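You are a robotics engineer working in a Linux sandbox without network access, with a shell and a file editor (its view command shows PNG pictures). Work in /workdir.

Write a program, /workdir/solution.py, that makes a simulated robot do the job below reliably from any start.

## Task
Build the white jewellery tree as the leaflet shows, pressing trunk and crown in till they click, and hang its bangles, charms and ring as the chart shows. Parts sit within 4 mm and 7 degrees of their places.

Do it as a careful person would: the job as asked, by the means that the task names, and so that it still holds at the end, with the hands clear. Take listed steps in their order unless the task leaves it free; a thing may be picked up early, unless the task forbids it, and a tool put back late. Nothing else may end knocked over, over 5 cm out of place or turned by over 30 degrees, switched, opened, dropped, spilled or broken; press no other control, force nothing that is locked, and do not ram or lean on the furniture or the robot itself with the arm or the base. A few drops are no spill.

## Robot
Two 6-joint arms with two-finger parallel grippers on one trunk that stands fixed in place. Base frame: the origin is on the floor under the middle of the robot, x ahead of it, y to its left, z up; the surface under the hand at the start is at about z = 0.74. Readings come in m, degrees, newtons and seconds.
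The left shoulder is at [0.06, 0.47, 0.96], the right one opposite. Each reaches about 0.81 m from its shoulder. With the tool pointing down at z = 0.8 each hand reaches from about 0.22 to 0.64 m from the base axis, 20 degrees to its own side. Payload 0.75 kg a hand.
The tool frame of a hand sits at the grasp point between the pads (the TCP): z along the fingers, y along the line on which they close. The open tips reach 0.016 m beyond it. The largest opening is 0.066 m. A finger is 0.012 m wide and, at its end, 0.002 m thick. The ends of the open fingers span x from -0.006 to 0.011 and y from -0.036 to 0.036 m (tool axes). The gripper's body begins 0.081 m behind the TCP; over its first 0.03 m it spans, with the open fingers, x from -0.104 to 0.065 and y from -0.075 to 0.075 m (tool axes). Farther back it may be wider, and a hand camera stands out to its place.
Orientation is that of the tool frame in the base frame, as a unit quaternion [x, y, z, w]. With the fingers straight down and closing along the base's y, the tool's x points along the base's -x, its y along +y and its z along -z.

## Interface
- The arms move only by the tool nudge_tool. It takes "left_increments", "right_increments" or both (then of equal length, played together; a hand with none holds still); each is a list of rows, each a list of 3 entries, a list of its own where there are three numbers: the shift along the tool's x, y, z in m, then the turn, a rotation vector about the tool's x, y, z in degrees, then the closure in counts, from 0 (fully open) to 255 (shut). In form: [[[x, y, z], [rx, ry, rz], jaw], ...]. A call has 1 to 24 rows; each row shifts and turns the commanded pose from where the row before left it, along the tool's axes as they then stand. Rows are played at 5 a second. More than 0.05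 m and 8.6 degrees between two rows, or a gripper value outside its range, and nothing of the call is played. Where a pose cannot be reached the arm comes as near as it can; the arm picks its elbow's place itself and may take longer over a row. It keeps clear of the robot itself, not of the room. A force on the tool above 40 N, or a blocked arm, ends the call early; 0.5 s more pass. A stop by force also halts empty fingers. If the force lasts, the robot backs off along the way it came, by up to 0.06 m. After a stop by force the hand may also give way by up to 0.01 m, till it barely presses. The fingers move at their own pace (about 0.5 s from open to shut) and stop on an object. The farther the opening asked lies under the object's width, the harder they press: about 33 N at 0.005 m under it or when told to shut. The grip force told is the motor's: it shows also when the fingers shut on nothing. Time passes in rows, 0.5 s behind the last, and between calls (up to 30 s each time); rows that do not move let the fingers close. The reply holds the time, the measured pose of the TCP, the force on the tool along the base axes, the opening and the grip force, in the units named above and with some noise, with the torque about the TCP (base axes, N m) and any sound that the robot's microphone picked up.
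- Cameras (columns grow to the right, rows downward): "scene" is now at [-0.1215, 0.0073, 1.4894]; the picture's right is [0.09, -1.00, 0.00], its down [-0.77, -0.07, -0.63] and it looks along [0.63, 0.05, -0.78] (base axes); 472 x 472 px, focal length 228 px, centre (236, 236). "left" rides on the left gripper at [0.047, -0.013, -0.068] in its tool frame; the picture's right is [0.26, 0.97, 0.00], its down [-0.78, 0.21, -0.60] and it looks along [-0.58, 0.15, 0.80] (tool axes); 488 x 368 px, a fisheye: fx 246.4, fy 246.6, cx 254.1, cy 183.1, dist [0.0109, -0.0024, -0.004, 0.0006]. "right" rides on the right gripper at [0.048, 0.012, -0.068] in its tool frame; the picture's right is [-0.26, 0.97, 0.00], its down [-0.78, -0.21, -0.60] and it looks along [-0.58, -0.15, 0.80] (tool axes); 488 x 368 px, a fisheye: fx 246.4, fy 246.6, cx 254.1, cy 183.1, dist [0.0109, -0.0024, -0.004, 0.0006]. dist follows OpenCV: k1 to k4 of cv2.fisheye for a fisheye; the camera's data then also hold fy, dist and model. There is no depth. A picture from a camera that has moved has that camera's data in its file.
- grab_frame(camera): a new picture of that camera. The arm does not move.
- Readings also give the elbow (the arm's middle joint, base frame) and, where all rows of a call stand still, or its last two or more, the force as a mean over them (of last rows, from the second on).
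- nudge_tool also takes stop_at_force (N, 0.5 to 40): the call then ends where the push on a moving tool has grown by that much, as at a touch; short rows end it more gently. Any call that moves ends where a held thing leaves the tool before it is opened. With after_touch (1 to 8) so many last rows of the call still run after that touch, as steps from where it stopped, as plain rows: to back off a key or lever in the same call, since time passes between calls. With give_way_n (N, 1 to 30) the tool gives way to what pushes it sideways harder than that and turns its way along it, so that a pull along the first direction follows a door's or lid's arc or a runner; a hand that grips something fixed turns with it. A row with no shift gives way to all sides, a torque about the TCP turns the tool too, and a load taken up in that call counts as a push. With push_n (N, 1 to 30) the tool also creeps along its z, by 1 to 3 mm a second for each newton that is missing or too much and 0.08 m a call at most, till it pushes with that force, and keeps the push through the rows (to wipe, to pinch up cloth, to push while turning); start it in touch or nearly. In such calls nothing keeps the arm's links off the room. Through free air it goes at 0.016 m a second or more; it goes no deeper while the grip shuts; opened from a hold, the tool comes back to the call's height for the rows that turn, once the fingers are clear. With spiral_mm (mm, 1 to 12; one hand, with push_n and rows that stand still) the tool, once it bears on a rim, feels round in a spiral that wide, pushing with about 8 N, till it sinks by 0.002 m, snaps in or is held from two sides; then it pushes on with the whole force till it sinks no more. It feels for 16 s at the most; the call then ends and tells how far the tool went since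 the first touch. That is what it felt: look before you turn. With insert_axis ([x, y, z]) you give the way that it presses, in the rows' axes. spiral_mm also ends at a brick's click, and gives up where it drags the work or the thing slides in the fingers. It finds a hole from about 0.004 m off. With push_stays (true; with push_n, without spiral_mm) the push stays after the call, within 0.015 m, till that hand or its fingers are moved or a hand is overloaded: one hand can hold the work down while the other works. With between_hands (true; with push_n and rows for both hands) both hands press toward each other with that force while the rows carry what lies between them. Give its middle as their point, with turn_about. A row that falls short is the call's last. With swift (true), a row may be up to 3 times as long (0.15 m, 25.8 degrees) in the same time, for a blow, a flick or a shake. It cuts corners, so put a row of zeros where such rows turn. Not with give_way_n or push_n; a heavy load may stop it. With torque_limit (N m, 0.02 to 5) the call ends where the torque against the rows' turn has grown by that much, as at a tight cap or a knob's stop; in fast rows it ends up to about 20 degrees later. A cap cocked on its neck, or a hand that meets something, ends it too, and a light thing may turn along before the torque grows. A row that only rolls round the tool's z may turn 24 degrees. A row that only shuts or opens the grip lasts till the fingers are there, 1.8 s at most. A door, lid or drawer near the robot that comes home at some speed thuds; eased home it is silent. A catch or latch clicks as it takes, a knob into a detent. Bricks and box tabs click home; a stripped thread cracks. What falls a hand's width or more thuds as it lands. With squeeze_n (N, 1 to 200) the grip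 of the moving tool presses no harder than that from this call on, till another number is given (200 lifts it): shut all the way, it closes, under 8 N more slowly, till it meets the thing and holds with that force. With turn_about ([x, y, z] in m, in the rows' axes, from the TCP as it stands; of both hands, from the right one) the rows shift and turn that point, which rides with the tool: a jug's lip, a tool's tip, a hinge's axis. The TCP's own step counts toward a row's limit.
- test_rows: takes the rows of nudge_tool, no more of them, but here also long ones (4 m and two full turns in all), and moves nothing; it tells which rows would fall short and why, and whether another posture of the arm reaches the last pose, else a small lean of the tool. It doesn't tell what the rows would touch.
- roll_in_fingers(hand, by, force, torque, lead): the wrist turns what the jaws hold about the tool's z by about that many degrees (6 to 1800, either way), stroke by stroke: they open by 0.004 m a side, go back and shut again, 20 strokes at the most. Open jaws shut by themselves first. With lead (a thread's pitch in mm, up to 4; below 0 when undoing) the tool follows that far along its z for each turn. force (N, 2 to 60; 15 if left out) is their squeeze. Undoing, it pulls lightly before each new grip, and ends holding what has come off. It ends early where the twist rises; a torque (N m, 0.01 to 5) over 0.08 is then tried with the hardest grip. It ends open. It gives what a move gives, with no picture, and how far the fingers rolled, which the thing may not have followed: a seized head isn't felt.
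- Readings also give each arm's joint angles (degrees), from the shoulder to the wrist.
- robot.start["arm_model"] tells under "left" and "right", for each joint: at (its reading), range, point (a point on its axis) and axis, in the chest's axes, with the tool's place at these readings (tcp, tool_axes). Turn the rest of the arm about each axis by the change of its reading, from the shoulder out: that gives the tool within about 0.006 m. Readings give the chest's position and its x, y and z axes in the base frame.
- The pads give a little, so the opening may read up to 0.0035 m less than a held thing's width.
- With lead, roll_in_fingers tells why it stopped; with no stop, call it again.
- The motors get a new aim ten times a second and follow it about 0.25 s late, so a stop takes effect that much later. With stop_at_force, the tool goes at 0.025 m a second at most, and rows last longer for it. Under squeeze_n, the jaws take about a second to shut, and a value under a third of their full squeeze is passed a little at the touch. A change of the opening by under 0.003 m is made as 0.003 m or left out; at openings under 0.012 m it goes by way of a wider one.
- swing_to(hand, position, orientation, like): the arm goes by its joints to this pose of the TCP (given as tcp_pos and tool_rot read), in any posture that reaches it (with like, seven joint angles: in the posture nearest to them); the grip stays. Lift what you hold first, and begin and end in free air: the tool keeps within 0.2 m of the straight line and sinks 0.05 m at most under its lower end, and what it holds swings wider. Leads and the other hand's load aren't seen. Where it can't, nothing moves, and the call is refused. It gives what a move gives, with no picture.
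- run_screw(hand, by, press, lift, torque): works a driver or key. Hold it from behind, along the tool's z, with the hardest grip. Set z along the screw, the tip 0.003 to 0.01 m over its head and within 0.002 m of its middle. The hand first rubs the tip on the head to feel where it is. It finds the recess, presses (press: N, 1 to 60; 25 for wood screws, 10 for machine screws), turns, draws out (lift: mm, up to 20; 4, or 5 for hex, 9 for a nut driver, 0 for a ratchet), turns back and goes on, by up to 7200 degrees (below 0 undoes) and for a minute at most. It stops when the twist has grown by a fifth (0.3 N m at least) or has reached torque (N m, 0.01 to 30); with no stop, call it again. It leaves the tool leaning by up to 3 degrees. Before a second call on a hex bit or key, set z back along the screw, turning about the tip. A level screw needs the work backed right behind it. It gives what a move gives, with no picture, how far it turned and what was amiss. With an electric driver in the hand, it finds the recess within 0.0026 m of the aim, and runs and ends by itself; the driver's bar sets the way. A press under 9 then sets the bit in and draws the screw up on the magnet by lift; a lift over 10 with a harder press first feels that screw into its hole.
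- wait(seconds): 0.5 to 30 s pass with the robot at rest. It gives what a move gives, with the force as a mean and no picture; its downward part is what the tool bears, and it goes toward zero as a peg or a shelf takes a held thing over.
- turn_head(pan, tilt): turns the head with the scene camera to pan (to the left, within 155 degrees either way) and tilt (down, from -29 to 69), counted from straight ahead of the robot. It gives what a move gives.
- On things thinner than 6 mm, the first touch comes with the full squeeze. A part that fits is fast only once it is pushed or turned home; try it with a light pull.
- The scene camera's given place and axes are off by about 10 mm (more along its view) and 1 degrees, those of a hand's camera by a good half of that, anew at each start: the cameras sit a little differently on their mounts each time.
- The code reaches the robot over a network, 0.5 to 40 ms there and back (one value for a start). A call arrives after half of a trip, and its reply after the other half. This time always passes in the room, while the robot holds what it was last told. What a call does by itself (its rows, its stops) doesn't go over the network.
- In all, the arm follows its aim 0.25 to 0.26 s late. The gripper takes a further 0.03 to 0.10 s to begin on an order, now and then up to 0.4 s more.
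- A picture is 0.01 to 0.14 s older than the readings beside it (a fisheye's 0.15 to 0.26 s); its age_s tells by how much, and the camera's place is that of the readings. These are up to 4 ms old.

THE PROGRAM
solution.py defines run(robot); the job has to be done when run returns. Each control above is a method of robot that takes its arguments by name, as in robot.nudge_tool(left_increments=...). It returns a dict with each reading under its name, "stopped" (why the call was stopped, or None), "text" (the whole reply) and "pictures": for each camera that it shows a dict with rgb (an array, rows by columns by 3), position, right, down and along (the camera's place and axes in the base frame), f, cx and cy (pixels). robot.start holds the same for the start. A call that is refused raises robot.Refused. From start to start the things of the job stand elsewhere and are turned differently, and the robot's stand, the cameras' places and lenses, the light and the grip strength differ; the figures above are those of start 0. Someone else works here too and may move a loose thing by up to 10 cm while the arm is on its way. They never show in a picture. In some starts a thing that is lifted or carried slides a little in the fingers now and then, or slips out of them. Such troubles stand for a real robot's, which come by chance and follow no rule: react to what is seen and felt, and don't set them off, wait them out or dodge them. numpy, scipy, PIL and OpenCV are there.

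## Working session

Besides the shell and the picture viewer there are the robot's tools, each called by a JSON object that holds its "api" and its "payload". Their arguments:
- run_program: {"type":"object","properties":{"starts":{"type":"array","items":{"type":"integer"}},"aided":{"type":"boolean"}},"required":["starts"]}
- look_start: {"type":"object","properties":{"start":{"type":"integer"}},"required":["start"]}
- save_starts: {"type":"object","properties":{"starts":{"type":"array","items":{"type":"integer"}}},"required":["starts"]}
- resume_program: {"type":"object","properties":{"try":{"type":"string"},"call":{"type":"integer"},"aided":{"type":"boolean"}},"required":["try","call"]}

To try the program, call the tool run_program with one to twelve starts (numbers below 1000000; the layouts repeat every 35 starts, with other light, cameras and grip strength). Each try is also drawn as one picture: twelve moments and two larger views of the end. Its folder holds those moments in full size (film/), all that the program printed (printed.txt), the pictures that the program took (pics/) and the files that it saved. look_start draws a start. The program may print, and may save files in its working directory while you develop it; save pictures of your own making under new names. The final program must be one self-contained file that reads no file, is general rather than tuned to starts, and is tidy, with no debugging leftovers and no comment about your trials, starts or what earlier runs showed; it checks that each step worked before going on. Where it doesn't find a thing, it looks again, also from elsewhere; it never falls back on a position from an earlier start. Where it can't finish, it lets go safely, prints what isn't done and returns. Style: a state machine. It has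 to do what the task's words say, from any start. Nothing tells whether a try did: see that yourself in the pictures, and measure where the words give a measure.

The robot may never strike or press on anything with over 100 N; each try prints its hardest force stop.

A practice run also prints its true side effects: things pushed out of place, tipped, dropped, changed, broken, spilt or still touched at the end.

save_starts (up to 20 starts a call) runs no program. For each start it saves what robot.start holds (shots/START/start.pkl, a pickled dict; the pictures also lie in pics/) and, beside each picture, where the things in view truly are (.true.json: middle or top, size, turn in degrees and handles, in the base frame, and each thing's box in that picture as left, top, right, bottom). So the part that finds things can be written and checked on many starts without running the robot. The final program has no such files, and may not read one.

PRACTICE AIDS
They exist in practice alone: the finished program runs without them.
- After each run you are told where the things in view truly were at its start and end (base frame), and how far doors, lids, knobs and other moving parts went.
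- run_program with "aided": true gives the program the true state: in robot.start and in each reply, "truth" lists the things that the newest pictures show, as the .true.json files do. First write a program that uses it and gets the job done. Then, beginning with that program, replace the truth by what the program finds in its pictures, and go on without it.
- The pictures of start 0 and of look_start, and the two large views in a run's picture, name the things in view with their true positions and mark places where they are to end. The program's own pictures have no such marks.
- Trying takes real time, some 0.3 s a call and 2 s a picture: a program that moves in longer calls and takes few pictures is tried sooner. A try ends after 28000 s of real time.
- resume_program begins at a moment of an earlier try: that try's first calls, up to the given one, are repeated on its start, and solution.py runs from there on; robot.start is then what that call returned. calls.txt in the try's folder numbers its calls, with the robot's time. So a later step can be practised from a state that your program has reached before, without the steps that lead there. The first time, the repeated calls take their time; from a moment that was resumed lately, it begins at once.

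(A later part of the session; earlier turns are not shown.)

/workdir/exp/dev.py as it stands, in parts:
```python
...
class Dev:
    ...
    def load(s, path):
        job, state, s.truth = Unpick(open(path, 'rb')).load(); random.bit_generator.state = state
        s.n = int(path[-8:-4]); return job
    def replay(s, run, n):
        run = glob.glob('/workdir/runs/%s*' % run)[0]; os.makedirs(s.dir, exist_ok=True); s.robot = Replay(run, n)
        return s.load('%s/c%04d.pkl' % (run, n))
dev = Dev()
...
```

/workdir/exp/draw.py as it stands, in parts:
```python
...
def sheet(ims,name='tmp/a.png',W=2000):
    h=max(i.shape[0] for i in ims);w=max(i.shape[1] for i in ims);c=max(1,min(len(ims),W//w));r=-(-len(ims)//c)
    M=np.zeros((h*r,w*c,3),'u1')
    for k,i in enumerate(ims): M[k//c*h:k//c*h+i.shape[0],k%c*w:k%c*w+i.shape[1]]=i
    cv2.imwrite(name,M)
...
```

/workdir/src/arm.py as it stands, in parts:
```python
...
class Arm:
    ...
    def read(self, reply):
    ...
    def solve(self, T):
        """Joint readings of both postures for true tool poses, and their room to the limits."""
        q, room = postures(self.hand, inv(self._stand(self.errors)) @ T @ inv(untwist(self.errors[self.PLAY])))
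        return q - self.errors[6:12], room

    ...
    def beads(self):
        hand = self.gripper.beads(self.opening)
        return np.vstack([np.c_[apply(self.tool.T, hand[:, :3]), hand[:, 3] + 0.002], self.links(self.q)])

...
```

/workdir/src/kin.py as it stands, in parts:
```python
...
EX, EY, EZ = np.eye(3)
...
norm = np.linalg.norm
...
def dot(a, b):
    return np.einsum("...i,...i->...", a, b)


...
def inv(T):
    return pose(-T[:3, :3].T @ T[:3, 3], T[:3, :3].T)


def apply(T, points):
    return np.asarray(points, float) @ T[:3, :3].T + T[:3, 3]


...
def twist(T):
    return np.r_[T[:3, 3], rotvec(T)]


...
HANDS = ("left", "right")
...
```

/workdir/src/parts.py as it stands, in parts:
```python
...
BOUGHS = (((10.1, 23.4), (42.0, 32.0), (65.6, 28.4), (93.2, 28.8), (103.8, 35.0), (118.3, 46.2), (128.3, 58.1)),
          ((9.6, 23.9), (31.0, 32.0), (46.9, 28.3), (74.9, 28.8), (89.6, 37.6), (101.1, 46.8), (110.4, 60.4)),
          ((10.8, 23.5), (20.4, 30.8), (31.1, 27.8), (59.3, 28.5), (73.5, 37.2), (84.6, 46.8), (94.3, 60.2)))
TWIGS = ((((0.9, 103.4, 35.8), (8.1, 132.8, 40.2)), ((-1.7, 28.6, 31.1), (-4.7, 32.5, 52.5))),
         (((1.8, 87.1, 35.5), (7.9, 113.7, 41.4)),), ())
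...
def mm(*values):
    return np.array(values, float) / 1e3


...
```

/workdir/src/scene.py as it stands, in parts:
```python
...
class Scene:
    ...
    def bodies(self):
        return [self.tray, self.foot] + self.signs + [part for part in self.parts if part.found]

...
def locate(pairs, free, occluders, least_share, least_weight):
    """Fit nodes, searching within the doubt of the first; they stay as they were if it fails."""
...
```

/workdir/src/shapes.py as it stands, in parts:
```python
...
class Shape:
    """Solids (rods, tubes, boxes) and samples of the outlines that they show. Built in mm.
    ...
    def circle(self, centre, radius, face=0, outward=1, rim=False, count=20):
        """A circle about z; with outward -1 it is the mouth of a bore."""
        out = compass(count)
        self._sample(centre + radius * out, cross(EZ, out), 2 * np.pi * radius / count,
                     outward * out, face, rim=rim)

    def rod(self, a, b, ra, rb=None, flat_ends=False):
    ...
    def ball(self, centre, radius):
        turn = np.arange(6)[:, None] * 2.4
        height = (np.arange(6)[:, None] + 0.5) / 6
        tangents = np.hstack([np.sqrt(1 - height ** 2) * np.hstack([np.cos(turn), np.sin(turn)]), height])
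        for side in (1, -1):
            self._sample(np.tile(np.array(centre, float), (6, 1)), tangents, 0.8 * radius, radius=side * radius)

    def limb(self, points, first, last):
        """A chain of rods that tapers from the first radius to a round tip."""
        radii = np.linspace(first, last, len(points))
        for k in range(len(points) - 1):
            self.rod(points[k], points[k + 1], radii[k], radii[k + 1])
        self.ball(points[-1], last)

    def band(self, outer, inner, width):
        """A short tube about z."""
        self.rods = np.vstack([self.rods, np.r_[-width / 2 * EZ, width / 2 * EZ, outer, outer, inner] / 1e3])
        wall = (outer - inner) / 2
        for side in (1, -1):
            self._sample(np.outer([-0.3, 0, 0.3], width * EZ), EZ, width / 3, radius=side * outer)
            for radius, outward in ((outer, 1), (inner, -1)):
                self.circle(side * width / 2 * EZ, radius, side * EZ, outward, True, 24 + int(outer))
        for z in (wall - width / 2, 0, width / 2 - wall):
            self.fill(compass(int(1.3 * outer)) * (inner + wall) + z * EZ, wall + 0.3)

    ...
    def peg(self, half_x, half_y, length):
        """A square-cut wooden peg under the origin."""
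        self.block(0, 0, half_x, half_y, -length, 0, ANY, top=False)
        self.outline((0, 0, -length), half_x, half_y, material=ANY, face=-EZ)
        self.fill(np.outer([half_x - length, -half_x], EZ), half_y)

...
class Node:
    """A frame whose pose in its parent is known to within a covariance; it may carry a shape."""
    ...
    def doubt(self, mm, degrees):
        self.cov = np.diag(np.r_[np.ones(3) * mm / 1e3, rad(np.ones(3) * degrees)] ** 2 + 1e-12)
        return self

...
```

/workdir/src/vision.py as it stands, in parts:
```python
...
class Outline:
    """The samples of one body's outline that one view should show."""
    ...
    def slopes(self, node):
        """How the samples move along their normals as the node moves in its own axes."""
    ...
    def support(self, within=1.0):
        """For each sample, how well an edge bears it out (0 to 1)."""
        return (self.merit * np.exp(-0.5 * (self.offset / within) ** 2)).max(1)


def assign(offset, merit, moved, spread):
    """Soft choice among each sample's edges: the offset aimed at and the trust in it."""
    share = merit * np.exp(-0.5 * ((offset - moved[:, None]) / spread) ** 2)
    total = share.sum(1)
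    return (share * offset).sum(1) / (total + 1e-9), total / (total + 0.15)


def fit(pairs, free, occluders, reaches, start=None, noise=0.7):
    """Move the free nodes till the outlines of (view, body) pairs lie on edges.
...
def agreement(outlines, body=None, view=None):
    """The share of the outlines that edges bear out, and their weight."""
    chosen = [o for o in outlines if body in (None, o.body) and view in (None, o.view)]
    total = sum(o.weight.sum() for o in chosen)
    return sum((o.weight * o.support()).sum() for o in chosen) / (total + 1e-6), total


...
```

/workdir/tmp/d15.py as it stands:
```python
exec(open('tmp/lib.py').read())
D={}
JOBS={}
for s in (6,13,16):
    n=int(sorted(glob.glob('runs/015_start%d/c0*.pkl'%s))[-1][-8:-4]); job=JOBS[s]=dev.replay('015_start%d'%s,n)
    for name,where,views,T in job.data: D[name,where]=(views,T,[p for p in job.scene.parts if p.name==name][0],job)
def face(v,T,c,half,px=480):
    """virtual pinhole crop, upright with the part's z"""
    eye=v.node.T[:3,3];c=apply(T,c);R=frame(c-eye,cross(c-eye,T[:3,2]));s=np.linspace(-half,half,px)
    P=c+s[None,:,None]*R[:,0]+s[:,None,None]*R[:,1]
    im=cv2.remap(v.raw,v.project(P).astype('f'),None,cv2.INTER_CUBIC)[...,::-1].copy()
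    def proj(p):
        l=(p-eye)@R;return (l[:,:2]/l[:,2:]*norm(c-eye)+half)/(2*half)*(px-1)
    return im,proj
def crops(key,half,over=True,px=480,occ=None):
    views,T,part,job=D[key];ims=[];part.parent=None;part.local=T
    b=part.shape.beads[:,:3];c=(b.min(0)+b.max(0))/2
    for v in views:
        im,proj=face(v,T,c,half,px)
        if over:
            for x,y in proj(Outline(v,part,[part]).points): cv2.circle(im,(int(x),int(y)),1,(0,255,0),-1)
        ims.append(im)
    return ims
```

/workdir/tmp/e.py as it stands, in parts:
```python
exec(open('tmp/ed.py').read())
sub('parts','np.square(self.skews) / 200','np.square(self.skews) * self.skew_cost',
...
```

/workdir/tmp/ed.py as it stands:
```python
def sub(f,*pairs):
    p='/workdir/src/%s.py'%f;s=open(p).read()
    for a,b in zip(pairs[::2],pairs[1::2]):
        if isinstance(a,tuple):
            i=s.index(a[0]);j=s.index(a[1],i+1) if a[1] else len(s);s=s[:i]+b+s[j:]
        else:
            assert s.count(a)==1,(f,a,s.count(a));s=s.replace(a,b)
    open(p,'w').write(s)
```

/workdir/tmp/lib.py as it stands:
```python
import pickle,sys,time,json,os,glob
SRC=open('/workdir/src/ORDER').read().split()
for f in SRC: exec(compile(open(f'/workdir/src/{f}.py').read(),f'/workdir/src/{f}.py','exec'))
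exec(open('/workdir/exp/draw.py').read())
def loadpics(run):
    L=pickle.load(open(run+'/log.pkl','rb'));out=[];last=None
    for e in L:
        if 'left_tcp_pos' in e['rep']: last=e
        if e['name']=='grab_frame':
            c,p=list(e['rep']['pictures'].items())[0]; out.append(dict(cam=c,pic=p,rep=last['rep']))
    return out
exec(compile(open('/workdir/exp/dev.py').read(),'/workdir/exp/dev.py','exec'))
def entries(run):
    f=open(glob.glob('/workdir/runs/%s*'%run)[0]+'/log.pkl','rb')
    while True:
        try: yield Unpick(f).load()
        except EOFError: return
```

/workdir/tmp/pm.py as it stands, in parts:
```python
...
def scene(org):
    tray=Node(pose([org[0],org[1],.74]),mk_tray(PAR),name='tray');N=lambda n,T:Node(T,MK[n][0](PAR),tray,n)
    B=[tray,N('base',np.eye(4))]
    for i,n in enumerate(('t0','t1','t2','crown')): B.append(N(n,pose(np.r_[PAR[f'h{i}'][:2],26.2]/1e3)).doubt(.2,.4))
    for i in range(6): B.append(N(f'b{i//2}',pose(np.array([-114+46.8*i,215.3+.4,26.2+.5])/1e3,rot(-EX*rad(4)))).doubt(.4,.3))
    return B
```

View /workdir/tmp/a.png

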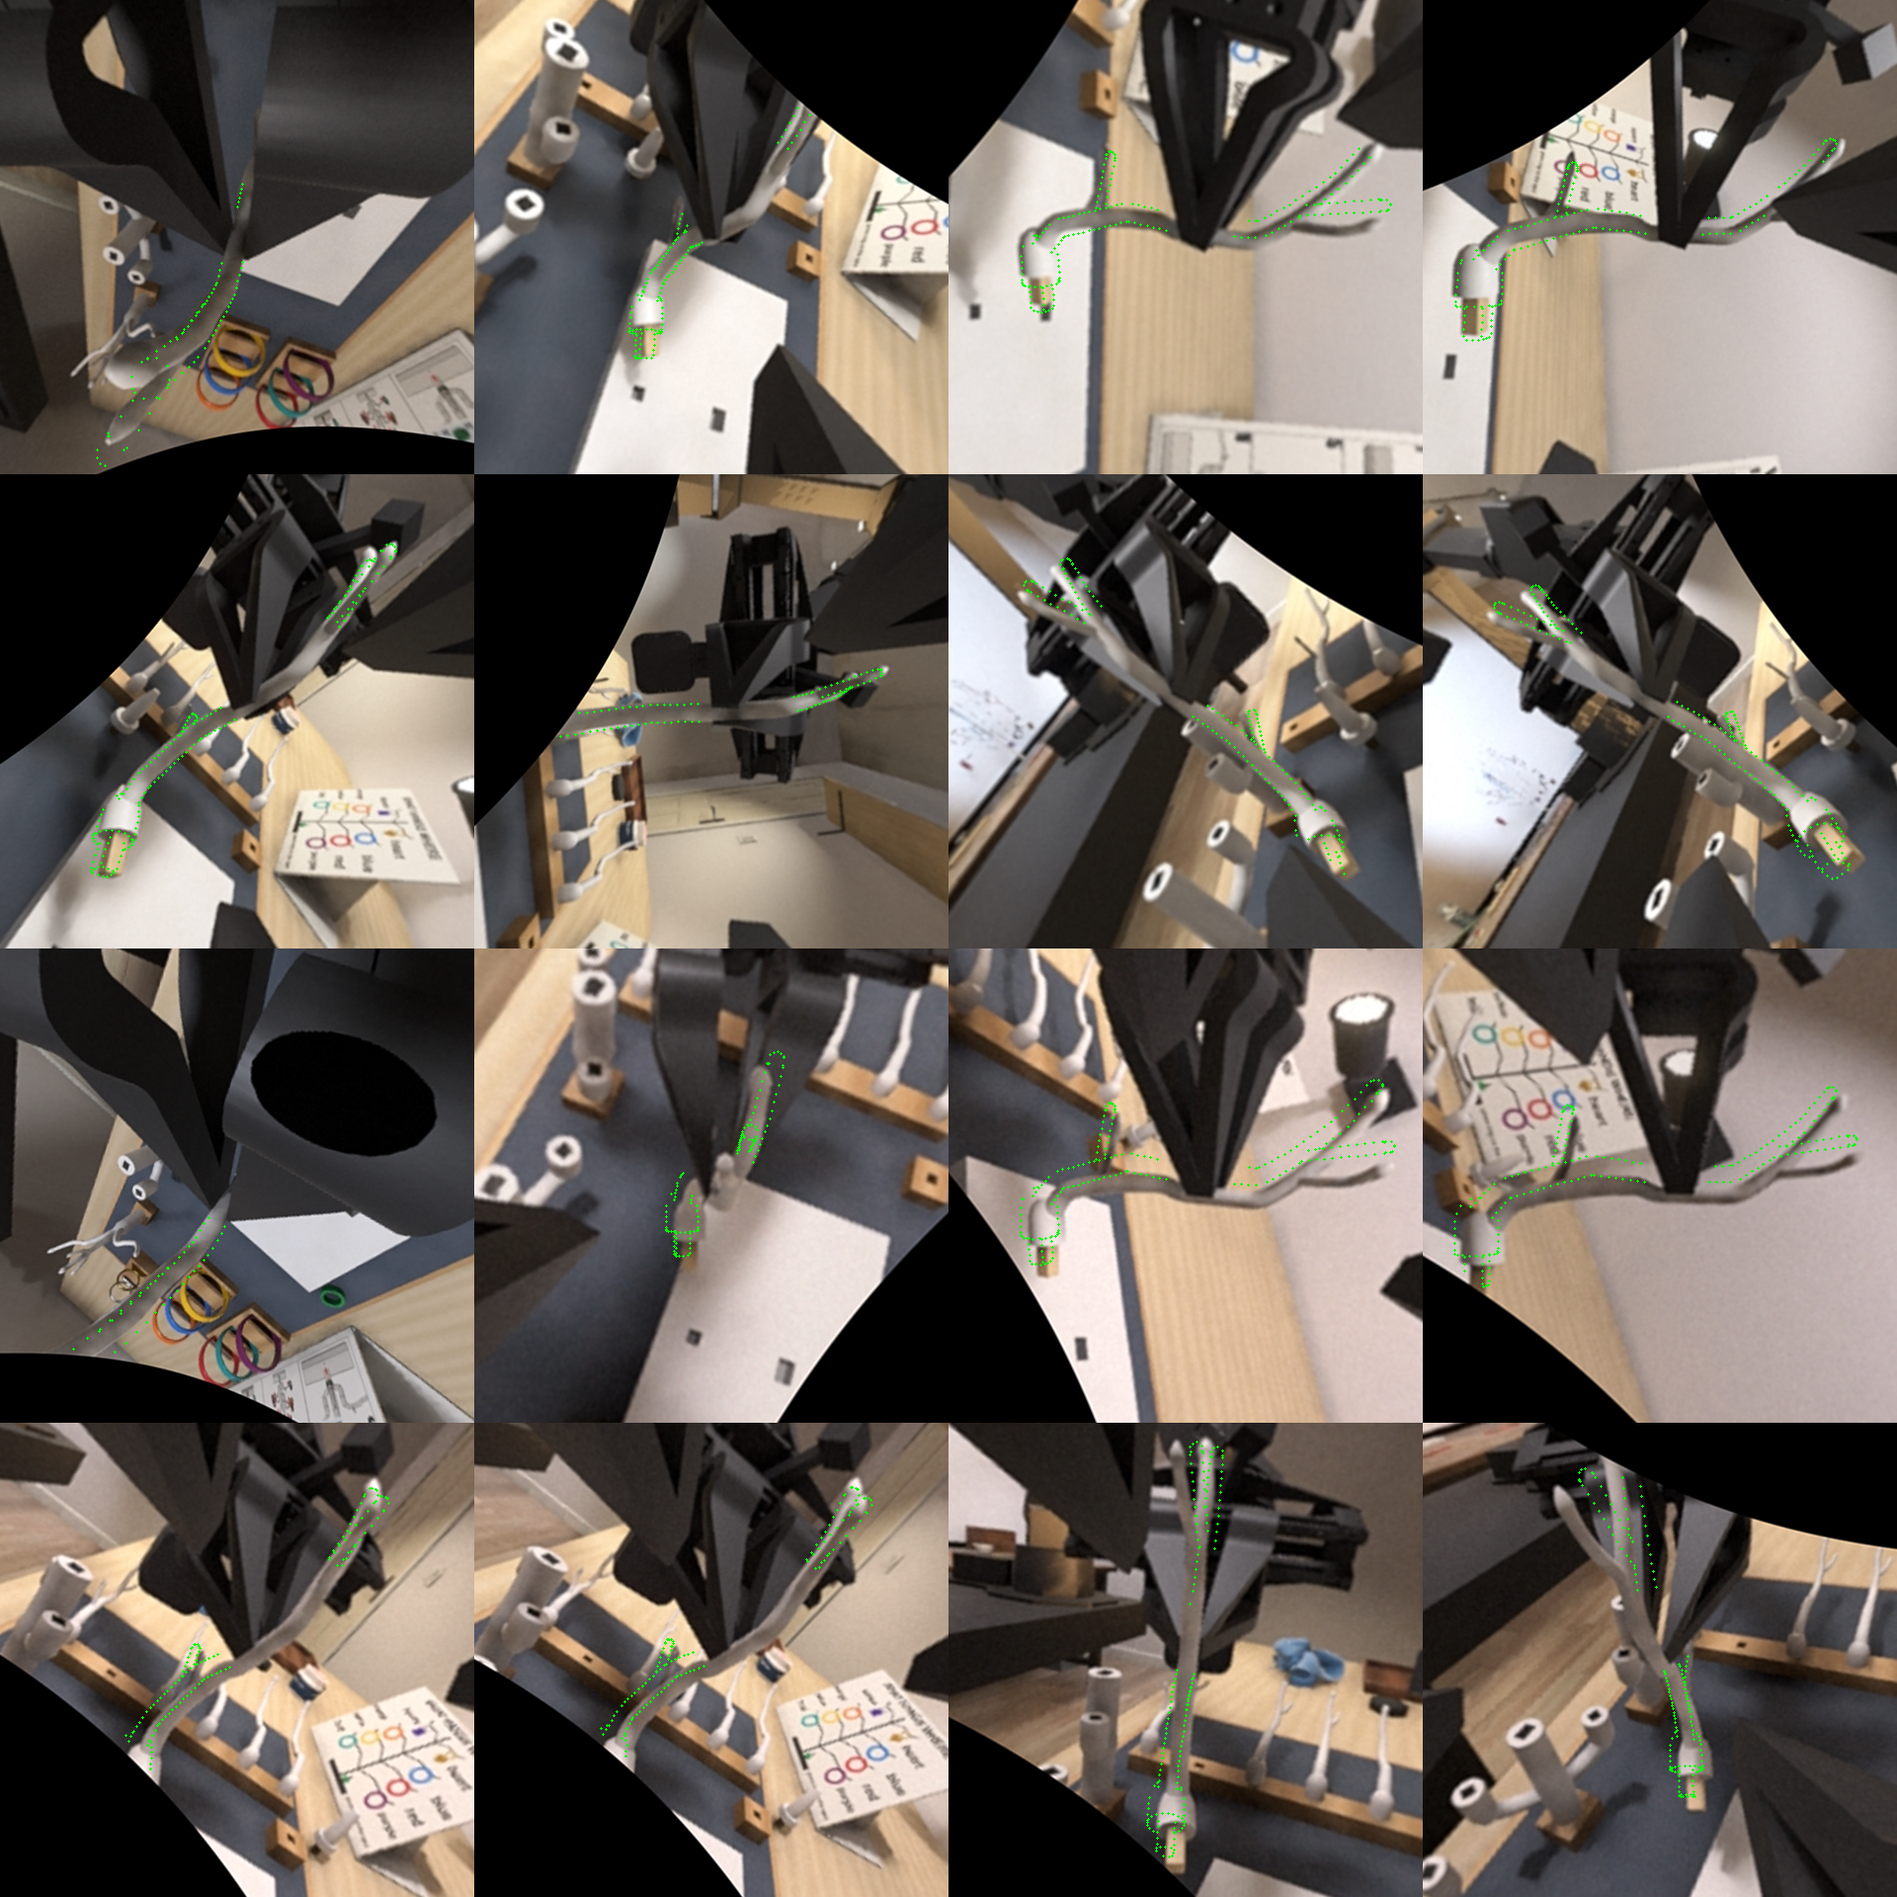

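```bash
cd /workdir
cat > tmp/bun.py <<'E'
exec(open('tmp/d15.py').read())
def bundle(P,groups,reach,fixed=(),sig=3,free_keys=None):
    """groups: (maker, keys, node, views, other bodies)"""
    idx=[(k,i) for k in (free_keys or P) for i in range(np.size(P[k])) if (k,i) not in fixed and k not in fixed]
    H=np.eye(len(idx))/sig**2;bb=np.zeros(len(idx));tot=[];cache={}
    for mk,keys,node,views,marks in groups:
        if keys not in cache:
            pert=[]
            for j,(k,i) in enumerate(idx):
                if k in keys:
                    p=dict(P);p[k]=np.array(P[k],float);p[k].flat[i]+=1e-5;pert.append((j,mk(*[p[a] for a in keys])))
            cache[keys]=(mk(*[P[a] for a in keys]),pert)
        node.shape,pert=cache[keys]
        node.doubt(3,3)
        for v in views: v.node.local=v.home.copy()
        free=[node]+[v.node for v in views];pairs=[(v,b) for v in views for b in [node]+marks]
        outs,_=fit(pairs,free,[node]+marks,(max(reach,6),reach))
        rows=[];W=[];A=[]
        for o in outs:
            J=np.zeros((len(o.uv),len(idx)))
            if o.body is node:
                g=o.gradient@node.T[:3,:3];r0=node.shape.samples[o.index];gn=norm(g,axis=1)
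                for j,sh in pert:
                    if sh.samples.shape==node.shape.samples.shape:
                        d=(sh.samples[o.index]-r0)/1e-5;J[:,j]=dot(g,d[:,:3])+gn*d[:,12]*np.sign(r0[:,12])
            aim,tr=assign(o.offset,o.merit,np.zeros(len(o.uv)),max(0.6,reach/3))
            rows.append(np.hstack([J]+[o.slopes(n) for n in free]));W.append(tr*o.weight/0.5*np.minimum(1,o.distance/0.1)**2);A.append(aim)
        J=np.vstack(rows);W=np.concatenate(W);A=np.concatenate(A);N=(J.T*W)@J;r=J.T@(W*A);m=len(idx)
        for k,n in enumerate(free):
            S=np.linalg.inv(n.cov);N[m+6*k:m+6*k+6,m+6*k:m+6*k+6]+=S
            if k: r[m+6*k:m+6*k+6]-=S@twist(inv(views[k-1].home)@n.local)
        K=N[:m,m:]@np.linalg.inv(N[m:,m:]);H+=N[:m,:m]-K@N[m:,:m];bb+=r[:m]-K@r[m:]
        tot.append(agreement(outs,node)[0]);node.outs=outs
    d=np.linalg.solve(H,bb)*1.3
    for j,(k,i) in enumerate(idx): P[k].flat[i]+=np.clip(d[j],-2,2)
    print('reach',reach,np.array(tot),np.abs(d).max().round(2),flush=True)
def group(key,mk,keys,skip=0):
    views,T,part,job=D[key]
    for v in views: v.home=v.node.local.copy();v.node.cov=v.node.cov*2+np.diag(np.r_[[.0005]*3,[.002]*3]**2)
    return (mk,keys,Node(T),views[skip:],[job.scene.tray,job.scene.foot])
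def gcrops(g,half,px=480,c=None,which=None):
    _,_,node,views,_=g;b=node.shape.beads[:,:3];c=(b.min(0)+b.max(0))/2 if c is None else c;ims=[]
    for v in views if which is None else [views[k] for k in which]:
        im,proj=face(v,node.T,c,half,px)
        for o in node.outs:
            if o.view is v and o.body is node:
                for (x,y),s in zip(proj(Outline(v,node,[node]).points if False else o.points),o.support()): cv2.circle(im,(int(x),int(y)),1,(0,255,0) if s>.4 else (0,0,255),-1)
        ims.append(im)
    return ims
def show(P):
    for k,v in P.items(): print(k,np.round(v,1 if np.ndim(v)>1 else 2).tolist())
E
cat > tmp/b1.py <<'E'
exec(open('tmp/bun.py').read())
def mkb(hub,peg,rr,sp,*tw):
    s=Shape();s.rod((0,0,0),(0,0,hub[2]),hub[0],hub[1],flat_ends=True);s.circle(np.zeros(3),hub[0]);s.ball((0,0,hub[3]),hub[4])
    s.peg(*peg);s.limb([(0,0,13)]+list(sp),rr[0],rr[1])
    for t in tw: s.limb(t,rr[2],rr[3])
    return s
def resample(p,n):
    p=np.array(p,float);d=np.r_[0,np.cumsum(norm(np.diff(p,axis=0),axis=1))];s=np.linspace(0,d[-1],n)
    return np.array([np.interp(s,d,c) for c in p.T]).T
P=dict(hub=np.array([7.58,7.29,13,13.1,6.88]),peg=np.array([3.3,3.3,12.]));G=[]
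for size,w in enumerate(('long','medium','short')):
    for side in HANDS:
        k=w+side;P[k+'r']=np.array([4.04,2,1.8,1.5]);P[k]=resample([(0,0,13)]+[(0,y,z) for y,z in BOUGHS[size]],15-size)[1:]
        for i,t in enumerate(TWIGS[size]): P[k+'t%d'%i]=resample(t,3)
        G.append(group((f'{w} {side} bough','hand'),mkb,('hub','peg',k+'r',k)+tuple(k+'t%d'%i for i in range(len(TWIGS[size])))))
for g in G:
    g[2].shape=mkb(*[P[a] for a in g[1]]);g[2].doubt(4,4);dev.show=lambda *a:0;dev.note=lambda *a:0
    locate([(v,g[2]) for v in g[3][1:]],[g[2]]+[v.node for v in g[3][1:]],[g[2]],0,0)
    for v in g[3]: v.node.cov=v.node.cov*2+np.diag(np.r_[[.0007]*3,[.003]*3]**2)
for r in (8,6,5,4,4,3,3,2.5,2.5,2.5): bundle(P,G,r,sig=1.5)
show(P);pickle.dump((P,[g[2].local for g in G]),open('tmp/b1.pkl','wb'))
sheet(sum([gcrops(g,0.08,which=(2,3)) for g in G],[]))
E
time python3 tmp/b1.py
```

```text
reach 8 [0.54 0.54 0.52 0.5  0.54 0.49] 2.23
reach 6 [0.65 0.62 0.61 0.6  0.64 0.63] 1.66
reach 5 [0.69 0.65 0.65 0.63 0.66 0.66] 1.71
reach 4 [0.7  0.67 0.67 0.65 0.67 0.66] 0.91
reach 4 [0.72 0.68 0.67 0.68 0.67 0.66] 0.9
reach 3 [0.72 0.68 0.68 0.68 0.68 0.66] 0.65
reach 3 [0.73 0.68 0.68 0.69 0.68 0.66] 0.57
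reach 2.5 [0.73 0.69 0.68 0.7  0.68 0.66] 0.6
reach 2.5 [0.73 0.69 0.68 0.7  0.68 0.66] 0.65
reach 2.5 [0.73 0.69 0.69 0.69 0.68 0.66] 0.47
hub [7.73, 7.48, 13.72, 11.14, 7.65]
peg [3.45, 3.12, 14.56]
longleftr [4.54, 2.42, 1.45, 1.88]
longleft [[-0.2, 9.1, 20.8], [-0.2, 12.4, 23.7], [0.0, 26.5, 27.2], [0.0, 38.4, 29.2], [-0.1, 47.6, 29.9], [-0.0, 56.1, 30.4], [0.4, 64.0, 28.1], [0.3, 77.2, 28.0], [0.5, 90.8, 28.0], [0.6, 96.2, 30.2], [0.8, 105.8, 37.1], [-0.1, 110.2, 40.2], [-1.4, 116.9, 48.3], [-1.0, 127.2, 58.1]]
longleftt0 [[1.1, 103.4, 35.5], [6.3, 122.4, 37.9], [8.0, 128.8, 41.4]]
longleftt1 [[-1.1, 27.5, 31.4], [-3.0, 30.4, 40.9], [-4.8, 31.6, 52.7]]
longrightr [4.37, 2.46, 2.02, 1.69]
longright [[-0.1, 11.4, 22.9], [-0.1, 13.0, 23.7], [-0.2, 24.5, 26.7], [-0.3, 39.2, 29.1], [-0.9, 46.3, 29.7], [-0.9, 56.0, 29.8], [-0.8, 66.6, 26.9], [-1.2, 77.1, 27.4], [-1.8, 90.1, 27.3], [-1.1, 94.3, 28.5], [-1.2, 106.2, 36.5], [-2.9, 113.9, 43.6], [-3.5, 120.0, 50.2], [-3.0, 128.0, 60.8]]
longrightt0 [[-0.7, 103.8, 35.9], [3.2, 118.7, 36.3], [5.8, 129.8, 40.5]]
longrightt1 [[-1.4, 27.2, 31.5], [-3.0, 30.1, 38.8], [-4.9, 32.2, 52.9]]
mediumleftr [4.33, 2.45, 1.39, 1.85]
mediumleft [[0.3, 9.1, 21.3], [0.2, 13.2, 24.2], [0.1, 24.4, 28.3], [0.4, 34.5, 30.4], [0.5, 40.5, 29.9], [0.6, 50.1, 27.4], [0.5, 61.7, 28.1], [0.6, 73.8, 28.4], [0.8, 79.6, 31.5], [0.7, 87.9, 37.9], [-0.7, 93.4, 42.7], [-1.2, 101.4, 51.5], [-1.0, 107.4, 60.4]]
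mediumleftt0 [[2.0, 87.0, 35.6], [6.5, 102.0, 38.0], [8.5, 110.7, 41.7]]
mediumrightr [4.42, 2.44, 1.65, 1.91]
mediumright [[-0.2, 7.1, 18.3], [-0.0, 11.5, 22.6], [-0.3, 23.5, 27.3], [-0.3, 33.4, 29.2], [-0.6, 40.6, 29.1], [-0.4, 52.2, 24.6], [-0.7, 63.2, 26.3], [-0.8, 73.0, 26.4], [-0.8, 76.9, 27.3], [-1.0, 89.9, 36.5], [-2.8, 96.6, 43.1], [-3.1, 105.5, 52.8], [-3.0, 109.0, 58.6]]
mediumrightt0 [[-0.1, 87.8, 33.8], [4.7, 103.9, 35.8], [5.9, 111.6, 38.9]]
shortleftr [4.5, 1.72, 1.8, 1.5]
shortleft [[-0.3, 7.4, 18.1], [-0.5, 17.0, 26.9], [-0.3, 21.5, 29.3], [-0.5, 30.7, 26.6], [-1.0, 40.6, 28.4], [-1.5, 50.9, 25.8], [-1.3, 60.5, 26.5], [-3.1, 69.3, 32.2], [-3.2, 76.4, 38.0], [-4.8, 83.3, 44.7], [-2.0, 88.9, 50.8], [-3.3, 95.8, 60.1]]
shortrightr [4.71, 2.09, 1.8, 1.5]
shortright [[0.0, 5.6, 16.3], [0.1, 14.4, 25.4], [0.1, 20.3, 31.1], [0.8, 30.6, 27.1], [1.2, 40.3, 27.1], [1.5, 50.1, 26.6], [1.6, 59.2, 26.9], [2.0, 65.0, 30.0], [1.9, 74.8, 37.5], [0.4, 82.3, 44.9], [0.6, 88.9, 52.8], [1.0, 92.9, 58.9]]
real	0m18.924s
user	0m31.818s
sys	0m0.724s
```

View /workdir/tmp/a.png

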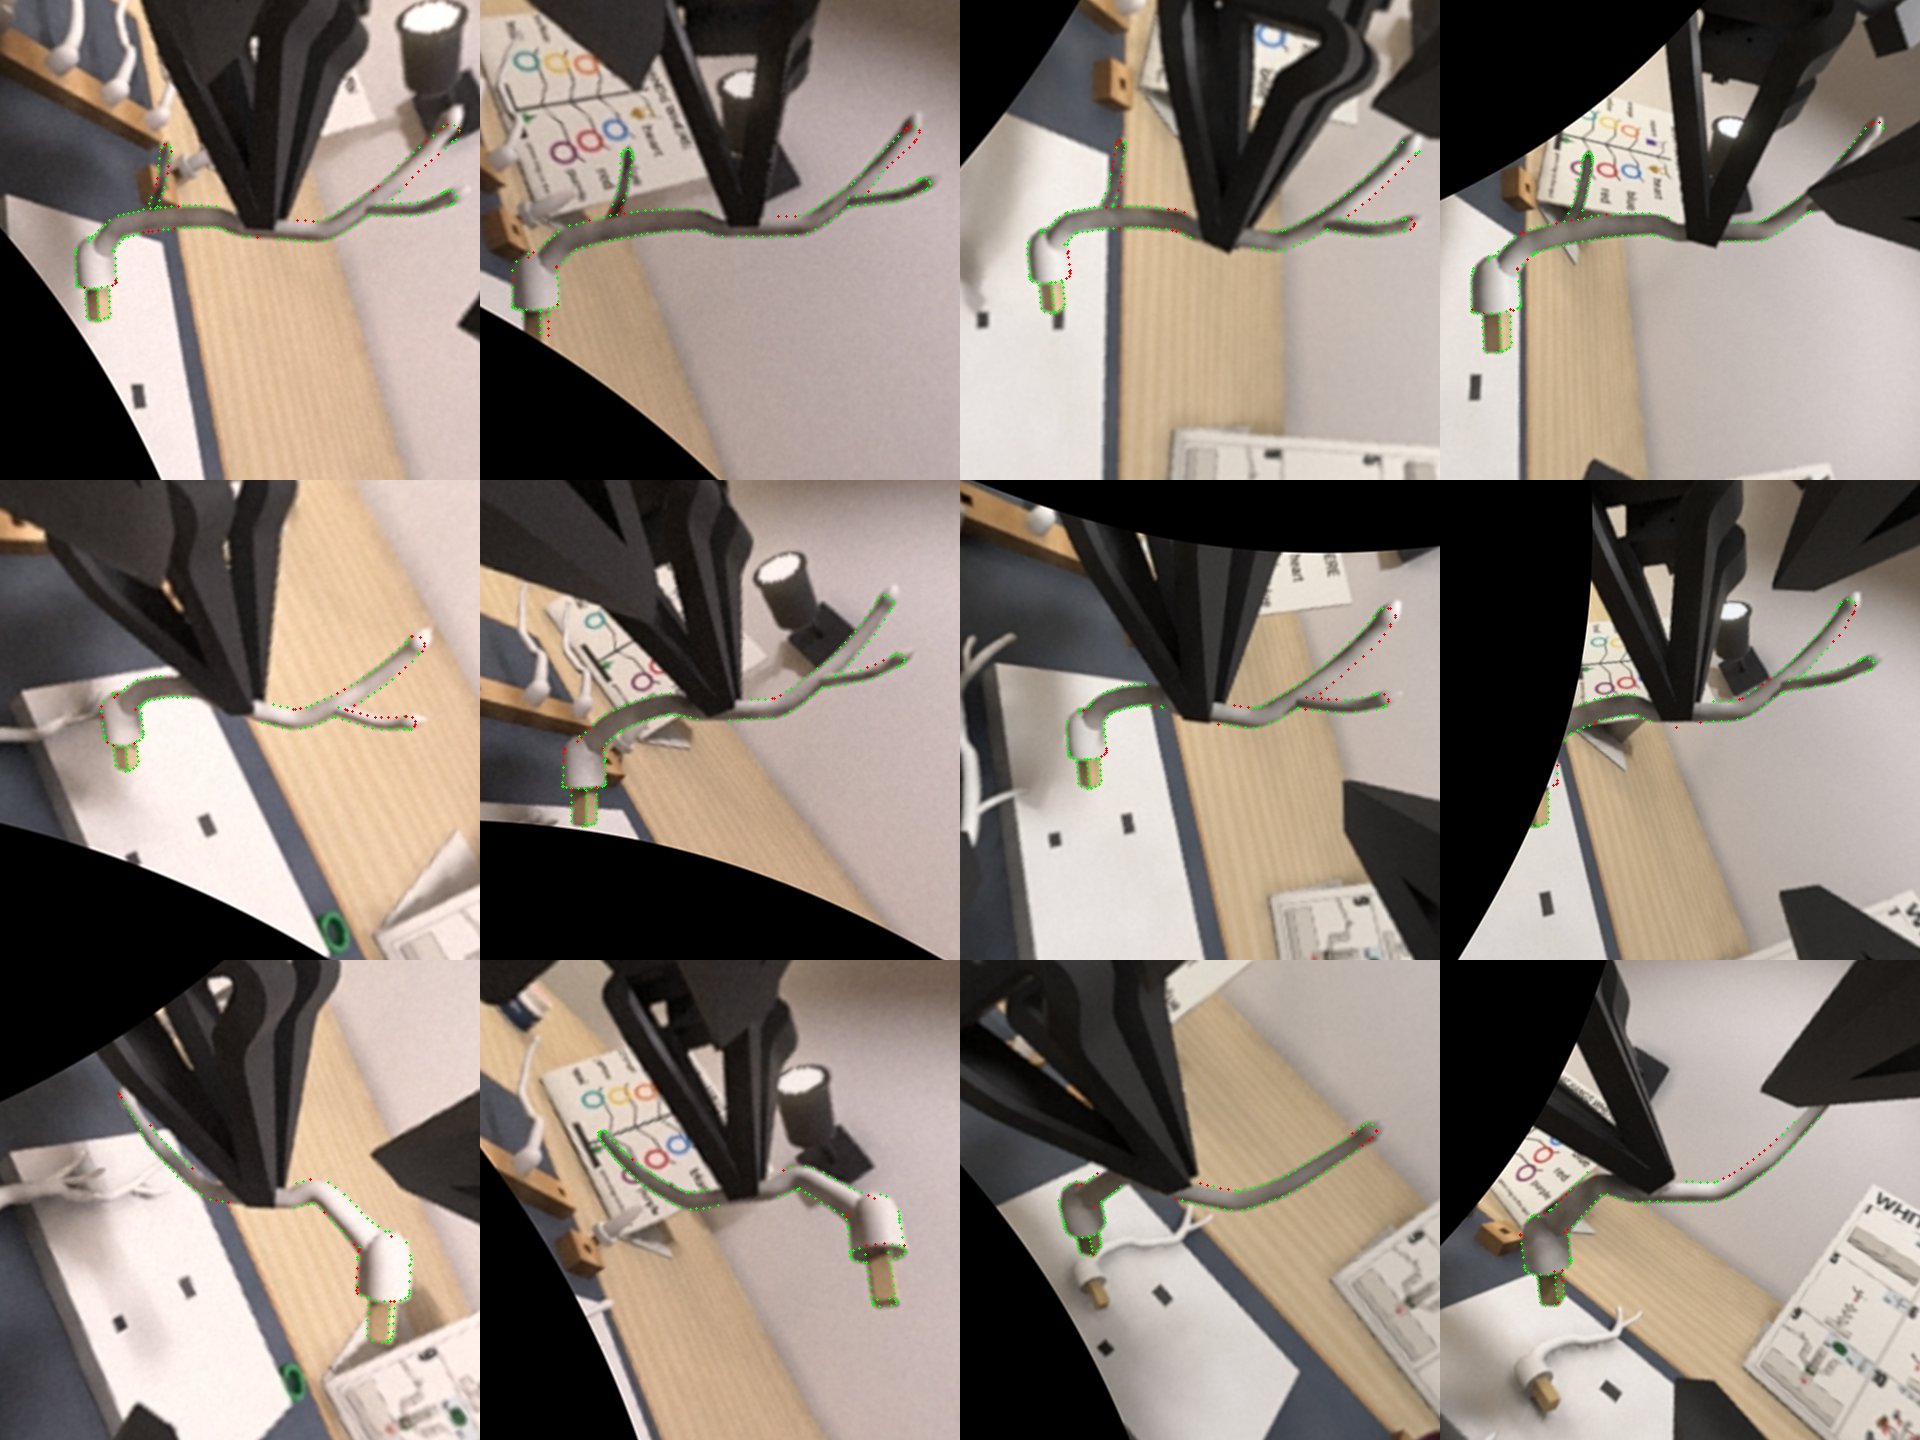

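```bash
cd /workdir && cat > tmp/t.py <<'E'
exec(open('tmp/ed.py').read())
sub('shapes',('    def limb(','    def band('),'''    def limb(self, points, *radii):
        """A chain of rods with a round tip; its girth runs through the given radii."""
        radii = np.interp(np.linspace(0, 1, len(points)), np.linspace(0, 1, len(radii)), radii)
        for k in range(len(points) - 1):
            self.rod(points[k], points[k + 1], radii[k], radii[k + 1])
        self.ball(points[-1], radii[-1])

''')
E
python3 tmp/t.py; cat > tmp/b2.py <<'E'
exec(open('tmp/bun.py').read())
import copy
dev.show=lambda *a:0;dev.note=lambda *a:0
def mkb(hub,peg,rr,dip,outer,c,inner,*tw):
    s=Shape();s.rod((0,0,0),(0,0,hub[2]),hub[0],hub[1],flat_ends=True);s.circle(np.zeros(3),hub[0]);s.ball((0,0,hub[2]),hub[1])
    s.peg(*peg);o=np.array([0,c[0],dip[0]])
    s.limb([(0,0,hub[2])]+[(0,y,z) for y,z in inner]+[o-dip[1]*EY,o+dip[1]*EY]+list(o+outer),*rr[:10])
    for t,oo in zip(tw,(o,0)): s.limb(oo+t,*rr[10:])
    return s
A=lambda *a:np.array(a,float)
P=dict(hub=A(7.7,7.5,11.5),peg=A(3.45,3.12,14.5),rr=A(4.5,4.2,3.8,3.5,3.3,3.1,2.9,2.7,2.5,2.4,1.7,1.8),dip=A(27.4,13.5),
 outer=A((0.5,27,9.3),(-0.8,36,16.5),(-1.5,44,25),(-1,49.5,33)),tw=A((1,26,8),(5.5,42,9.6),(8,52,13.8)),tw2=A((-1.2,27.3,29),(-3,30.2,40),(-4.8,32,53)),
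 c0=A(78),c1=A(61),c2=A(45),i0=A((12,23.5),(28,27.5),(56,30.5)),i1=A((12,23),(25,28),(40,30.5)),i2=A((7,18),(14,25),(21,30.5)))
P0,T0=pickle.load(open('tmp/b1.pkl','rb'));G=[]
def keys(size): return ('hub','peg','rr','dip','outer','c%d'%size,'i%d'%size)+('tw','tw2')[:2-size]
for size,w in enumerate(('long','medium','short')):
    for side in HANDS: G.append(group((f'{w} {side} bough','hand'),mkb,keys(size)));G[-1][2].local=T0[len(G)-1]
S=[]
for s in (6,13,16):
    n=int([l for l in open('runs/014_start%d/out.txt'%s) if 'PICK long right bough' in l][0].split()[0]);n0=int([l for l in open('runs/014_start%d/out.txt'%s) if 'PICK long trunk' in l][0].split()[0])
    job=dev.replay('014_start%d'%s,n0);V=[v for v in job.scene.views if v.dist is not None]
    job=dev.replay('014_start%d'%s,n);V+=job.scene.views
    for v in V: v.home=v.node.local.copy();v.node.cov=v.node.cov*2
    for k,part in enumerate(job.scene.parts[4:10]):
        w=np.array([Outline(v,part,job.scene.bodies()).weight.sum() for v in V]);vs=[V[i] for i in np.argsort(-w)[:6]]
        G.append((mkb,keys(k//2),Node(part.T),vs,[job.scene.tray]));S.append((k,job.scene.tray,G[-1][2]))
for r in (6,4,4,3,3,2.5,2.5,2.5,2.5,2.5): bundle(P,G,r,sig=1.5)
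show(P);pickle.dump((P,[g[2].local for g in G]),open('tmp/b2.pkl','wb'))
for k,t,n in sorted(S,key=lambda a:a[0]): print(k,twist(inv(t.T)@n.T)*U)
for g in G[:6]: print('pinch',apply(inv(g[2].T)@g[3][0].node.T@inv(g[3][0].arm.mount),mm(3,0,15.5))*1e3)
sheet(sum([gcrops(g,0.022,c=np.zeros(3),which=(2,3,4,6,7),px=380) for g in G[1:6:2]],[]))
E
time python3 tmp/b2.py | cut -c1-200
```

```text
reach 6 [0.69 0.67 0.64 0.62 0.64 0.58 0.54 0.67 0.71 0.74 0.72 0.54 0.66 0.66 0.64 0.71 0.7  0.6  0.63 0.68 0.67 0.75 0.75 0.47] 1.68
reach 4 [0.69 0.66 0.65 0.64 0.64 0.61 0.56 0.69 0.73 0.76 0.75 0.58 0.69 0.69 0.66 0.73 0.74 0.62 0.64 0.7  0.68 0.77 0.78 0.48] 1.09
reach 4 [0.71 0.68 0.67 0.67 0.65 0.64 0.56 0.69 0.73 0.76 0.75 0.57 0.69 0.68 0.66 0.73 0.74 0.62 0.64 0.7  0.68 0.78 0.78 0.49] 0.71
reach 3 [0.71 0.68 0.68 0.68 0.65 0.65 0.57 0.69 0.73 0.76 0.75 0.57 0.69 0.69 0.66 0.73 0.75 0.62 0.64 0.7  0.68 0.77 0.78 0.49] 0.62
reach 3 [0.72 0.68 0.68 0.69 0.66 0.65 0.56 0.68 0.73 0.76 0.75 0.56 0.69 0.68 0.66 0.73 0.74 0.62 0.64 0.7  0.68 0.78 0.78 0.5 ] 0.46
reach 2.5 [0.72 0.68 0.69 0.69 0.66 0.65 0.56 0.68 0.73 0.76 0.75 0.56 0.69 0.68 0.66 0.73 0.75 0.63 0.64 0.7  0.68 0.78 0.78 0.5 ] 0.26
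reach 2.5 [0.72 0.68 0.69 0.7  0.66 0.66 0.56 0.68 0.73 0.76 0.75 0.57 0.69 0.68 0.66 0.74 0.74 0.62 0.64 0.69 0.68 0.78 0.78 0.5 ] 0.21
reach 2.5 [0.72 0.68 0.69 0.7  0.66 0.65 0.56 0.68 0.72 0.76 0.75 0.57 0.69 0.68 0.66 0.74 0.74 0.62 0.64 0.7  0.68 0.78 0.78 0.5 ] 0.21
reach 2.5 [0.72 0.68 0.69 0.7  0.66 0.65 0.56 0.68 0.72 0.76 0.75 0.56 0.69 0.68 0.66 0.73 0.74 0.62 0.64 0.69 0.68 0.78 0.78 0.5 ] 0.12
reach 2.5 [0.72 0.68 0.69 0.7  0.66 0.65 0.56 0.68 0.72 0.76 0.75 0.56 0.69 0.68 0.66 0.73 0.74 0.62 0.64 0.7  0.68 0.78 0.78 0.5 ] 0.09
hub [7.75, 7.12, 11.99]
peg [3.44, 3.1, 14.5]
rr [6.36, 3.93, 3.8, 3.45, 2.93, 3.16, 2.87, 2.69, 2.25, 2.46, 1.62, 1.82]
dip [26.22, 14.37]
outer [[-0.0, 28.0, 9.1], [-1.8, 36.5, 17.0], [-2.0, 42.7, 24.0], [-1.3, 49.5, 33.0]]
tw [[0.8, 26.1, 7.1], [5.8, 43.4, 9.0], [7.2, 50.6, 12.2]]
tw2 [[-1.2, 25.8, 29.4], [-2.5, 30.8, 37.9], [-4.5, 33.1, 51.7]]
c0 [79.48]
c1 [61.1]
c2 [45.28]
i0 [[11.7, 23.1], [31.9, 27.9], [55.6, 29.3]]
i1 [[11.1, 22.4], [24.5, 27.6], [38.1, 29.7]]
i2 [[6.9, 18.0], [18.5, 28.0], [22.4, 29.4]]
0 [-115.44  214.97   28.64   -4.86    0.64    0.33]
0 [-115.47  215.89   27.81   -3.53    0.14   -0.06]
0 [-115.54  215.63   27.11   -3.22    0.09   -0.08]
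1 [-68.07 215.71  27.77  -3.75   0.39   0.04]
1 [-67.96 215.95  27.9   -3.42   0.3    0.06]
1 [-67.99 215.61  27.21  -3.55   0.25   0.05]
2 [-20.73 215.85  27.38  -3.22   0.19   0.07]
2 [-20.86 215.96  27.85  -3.26   0.04   0.09]
2 [-20.96 215.85  27.45  -2.7    0.55   0.28]
3 [ 26.35 216.1   27.49  -2.55  -0.04   0.37]
3 [ 26.1  215.99  27.51  -2.59   0.27   0.42]
3 [ 26.18 215.96  27.31  -3.15   0.12   0.07]
4 [ 73.32 215.71  27.99  -3.39  -0.61  -0.08]
4 [ 73.17 215.85  27.93  -3.    -0.26   0.29]
4 [ 73.38 215.97  27.61  -3.21  -0.59  -0.04]
5 [120.45 215.84  27.07  -4.68   0.01  -1.22]
5 [120.8  215.86  27.13  -3.68  -1.03  -0.01]
5 [121.9  218.04  25.54  -3.62   1.13   0.32]
pinch [-0.02 72.29 24.92]
pinch [-0.74 69.95 22.76]
pinch [-0.2  55.23 24.08]
pinch [-0.33 55.3  23.01]
pinch [ 1.31 40.2  23.06]
pinch [-0.77 41.32 29.09]
real	0m21.895s
user	0m39.931s
sys	0m0.575s
```

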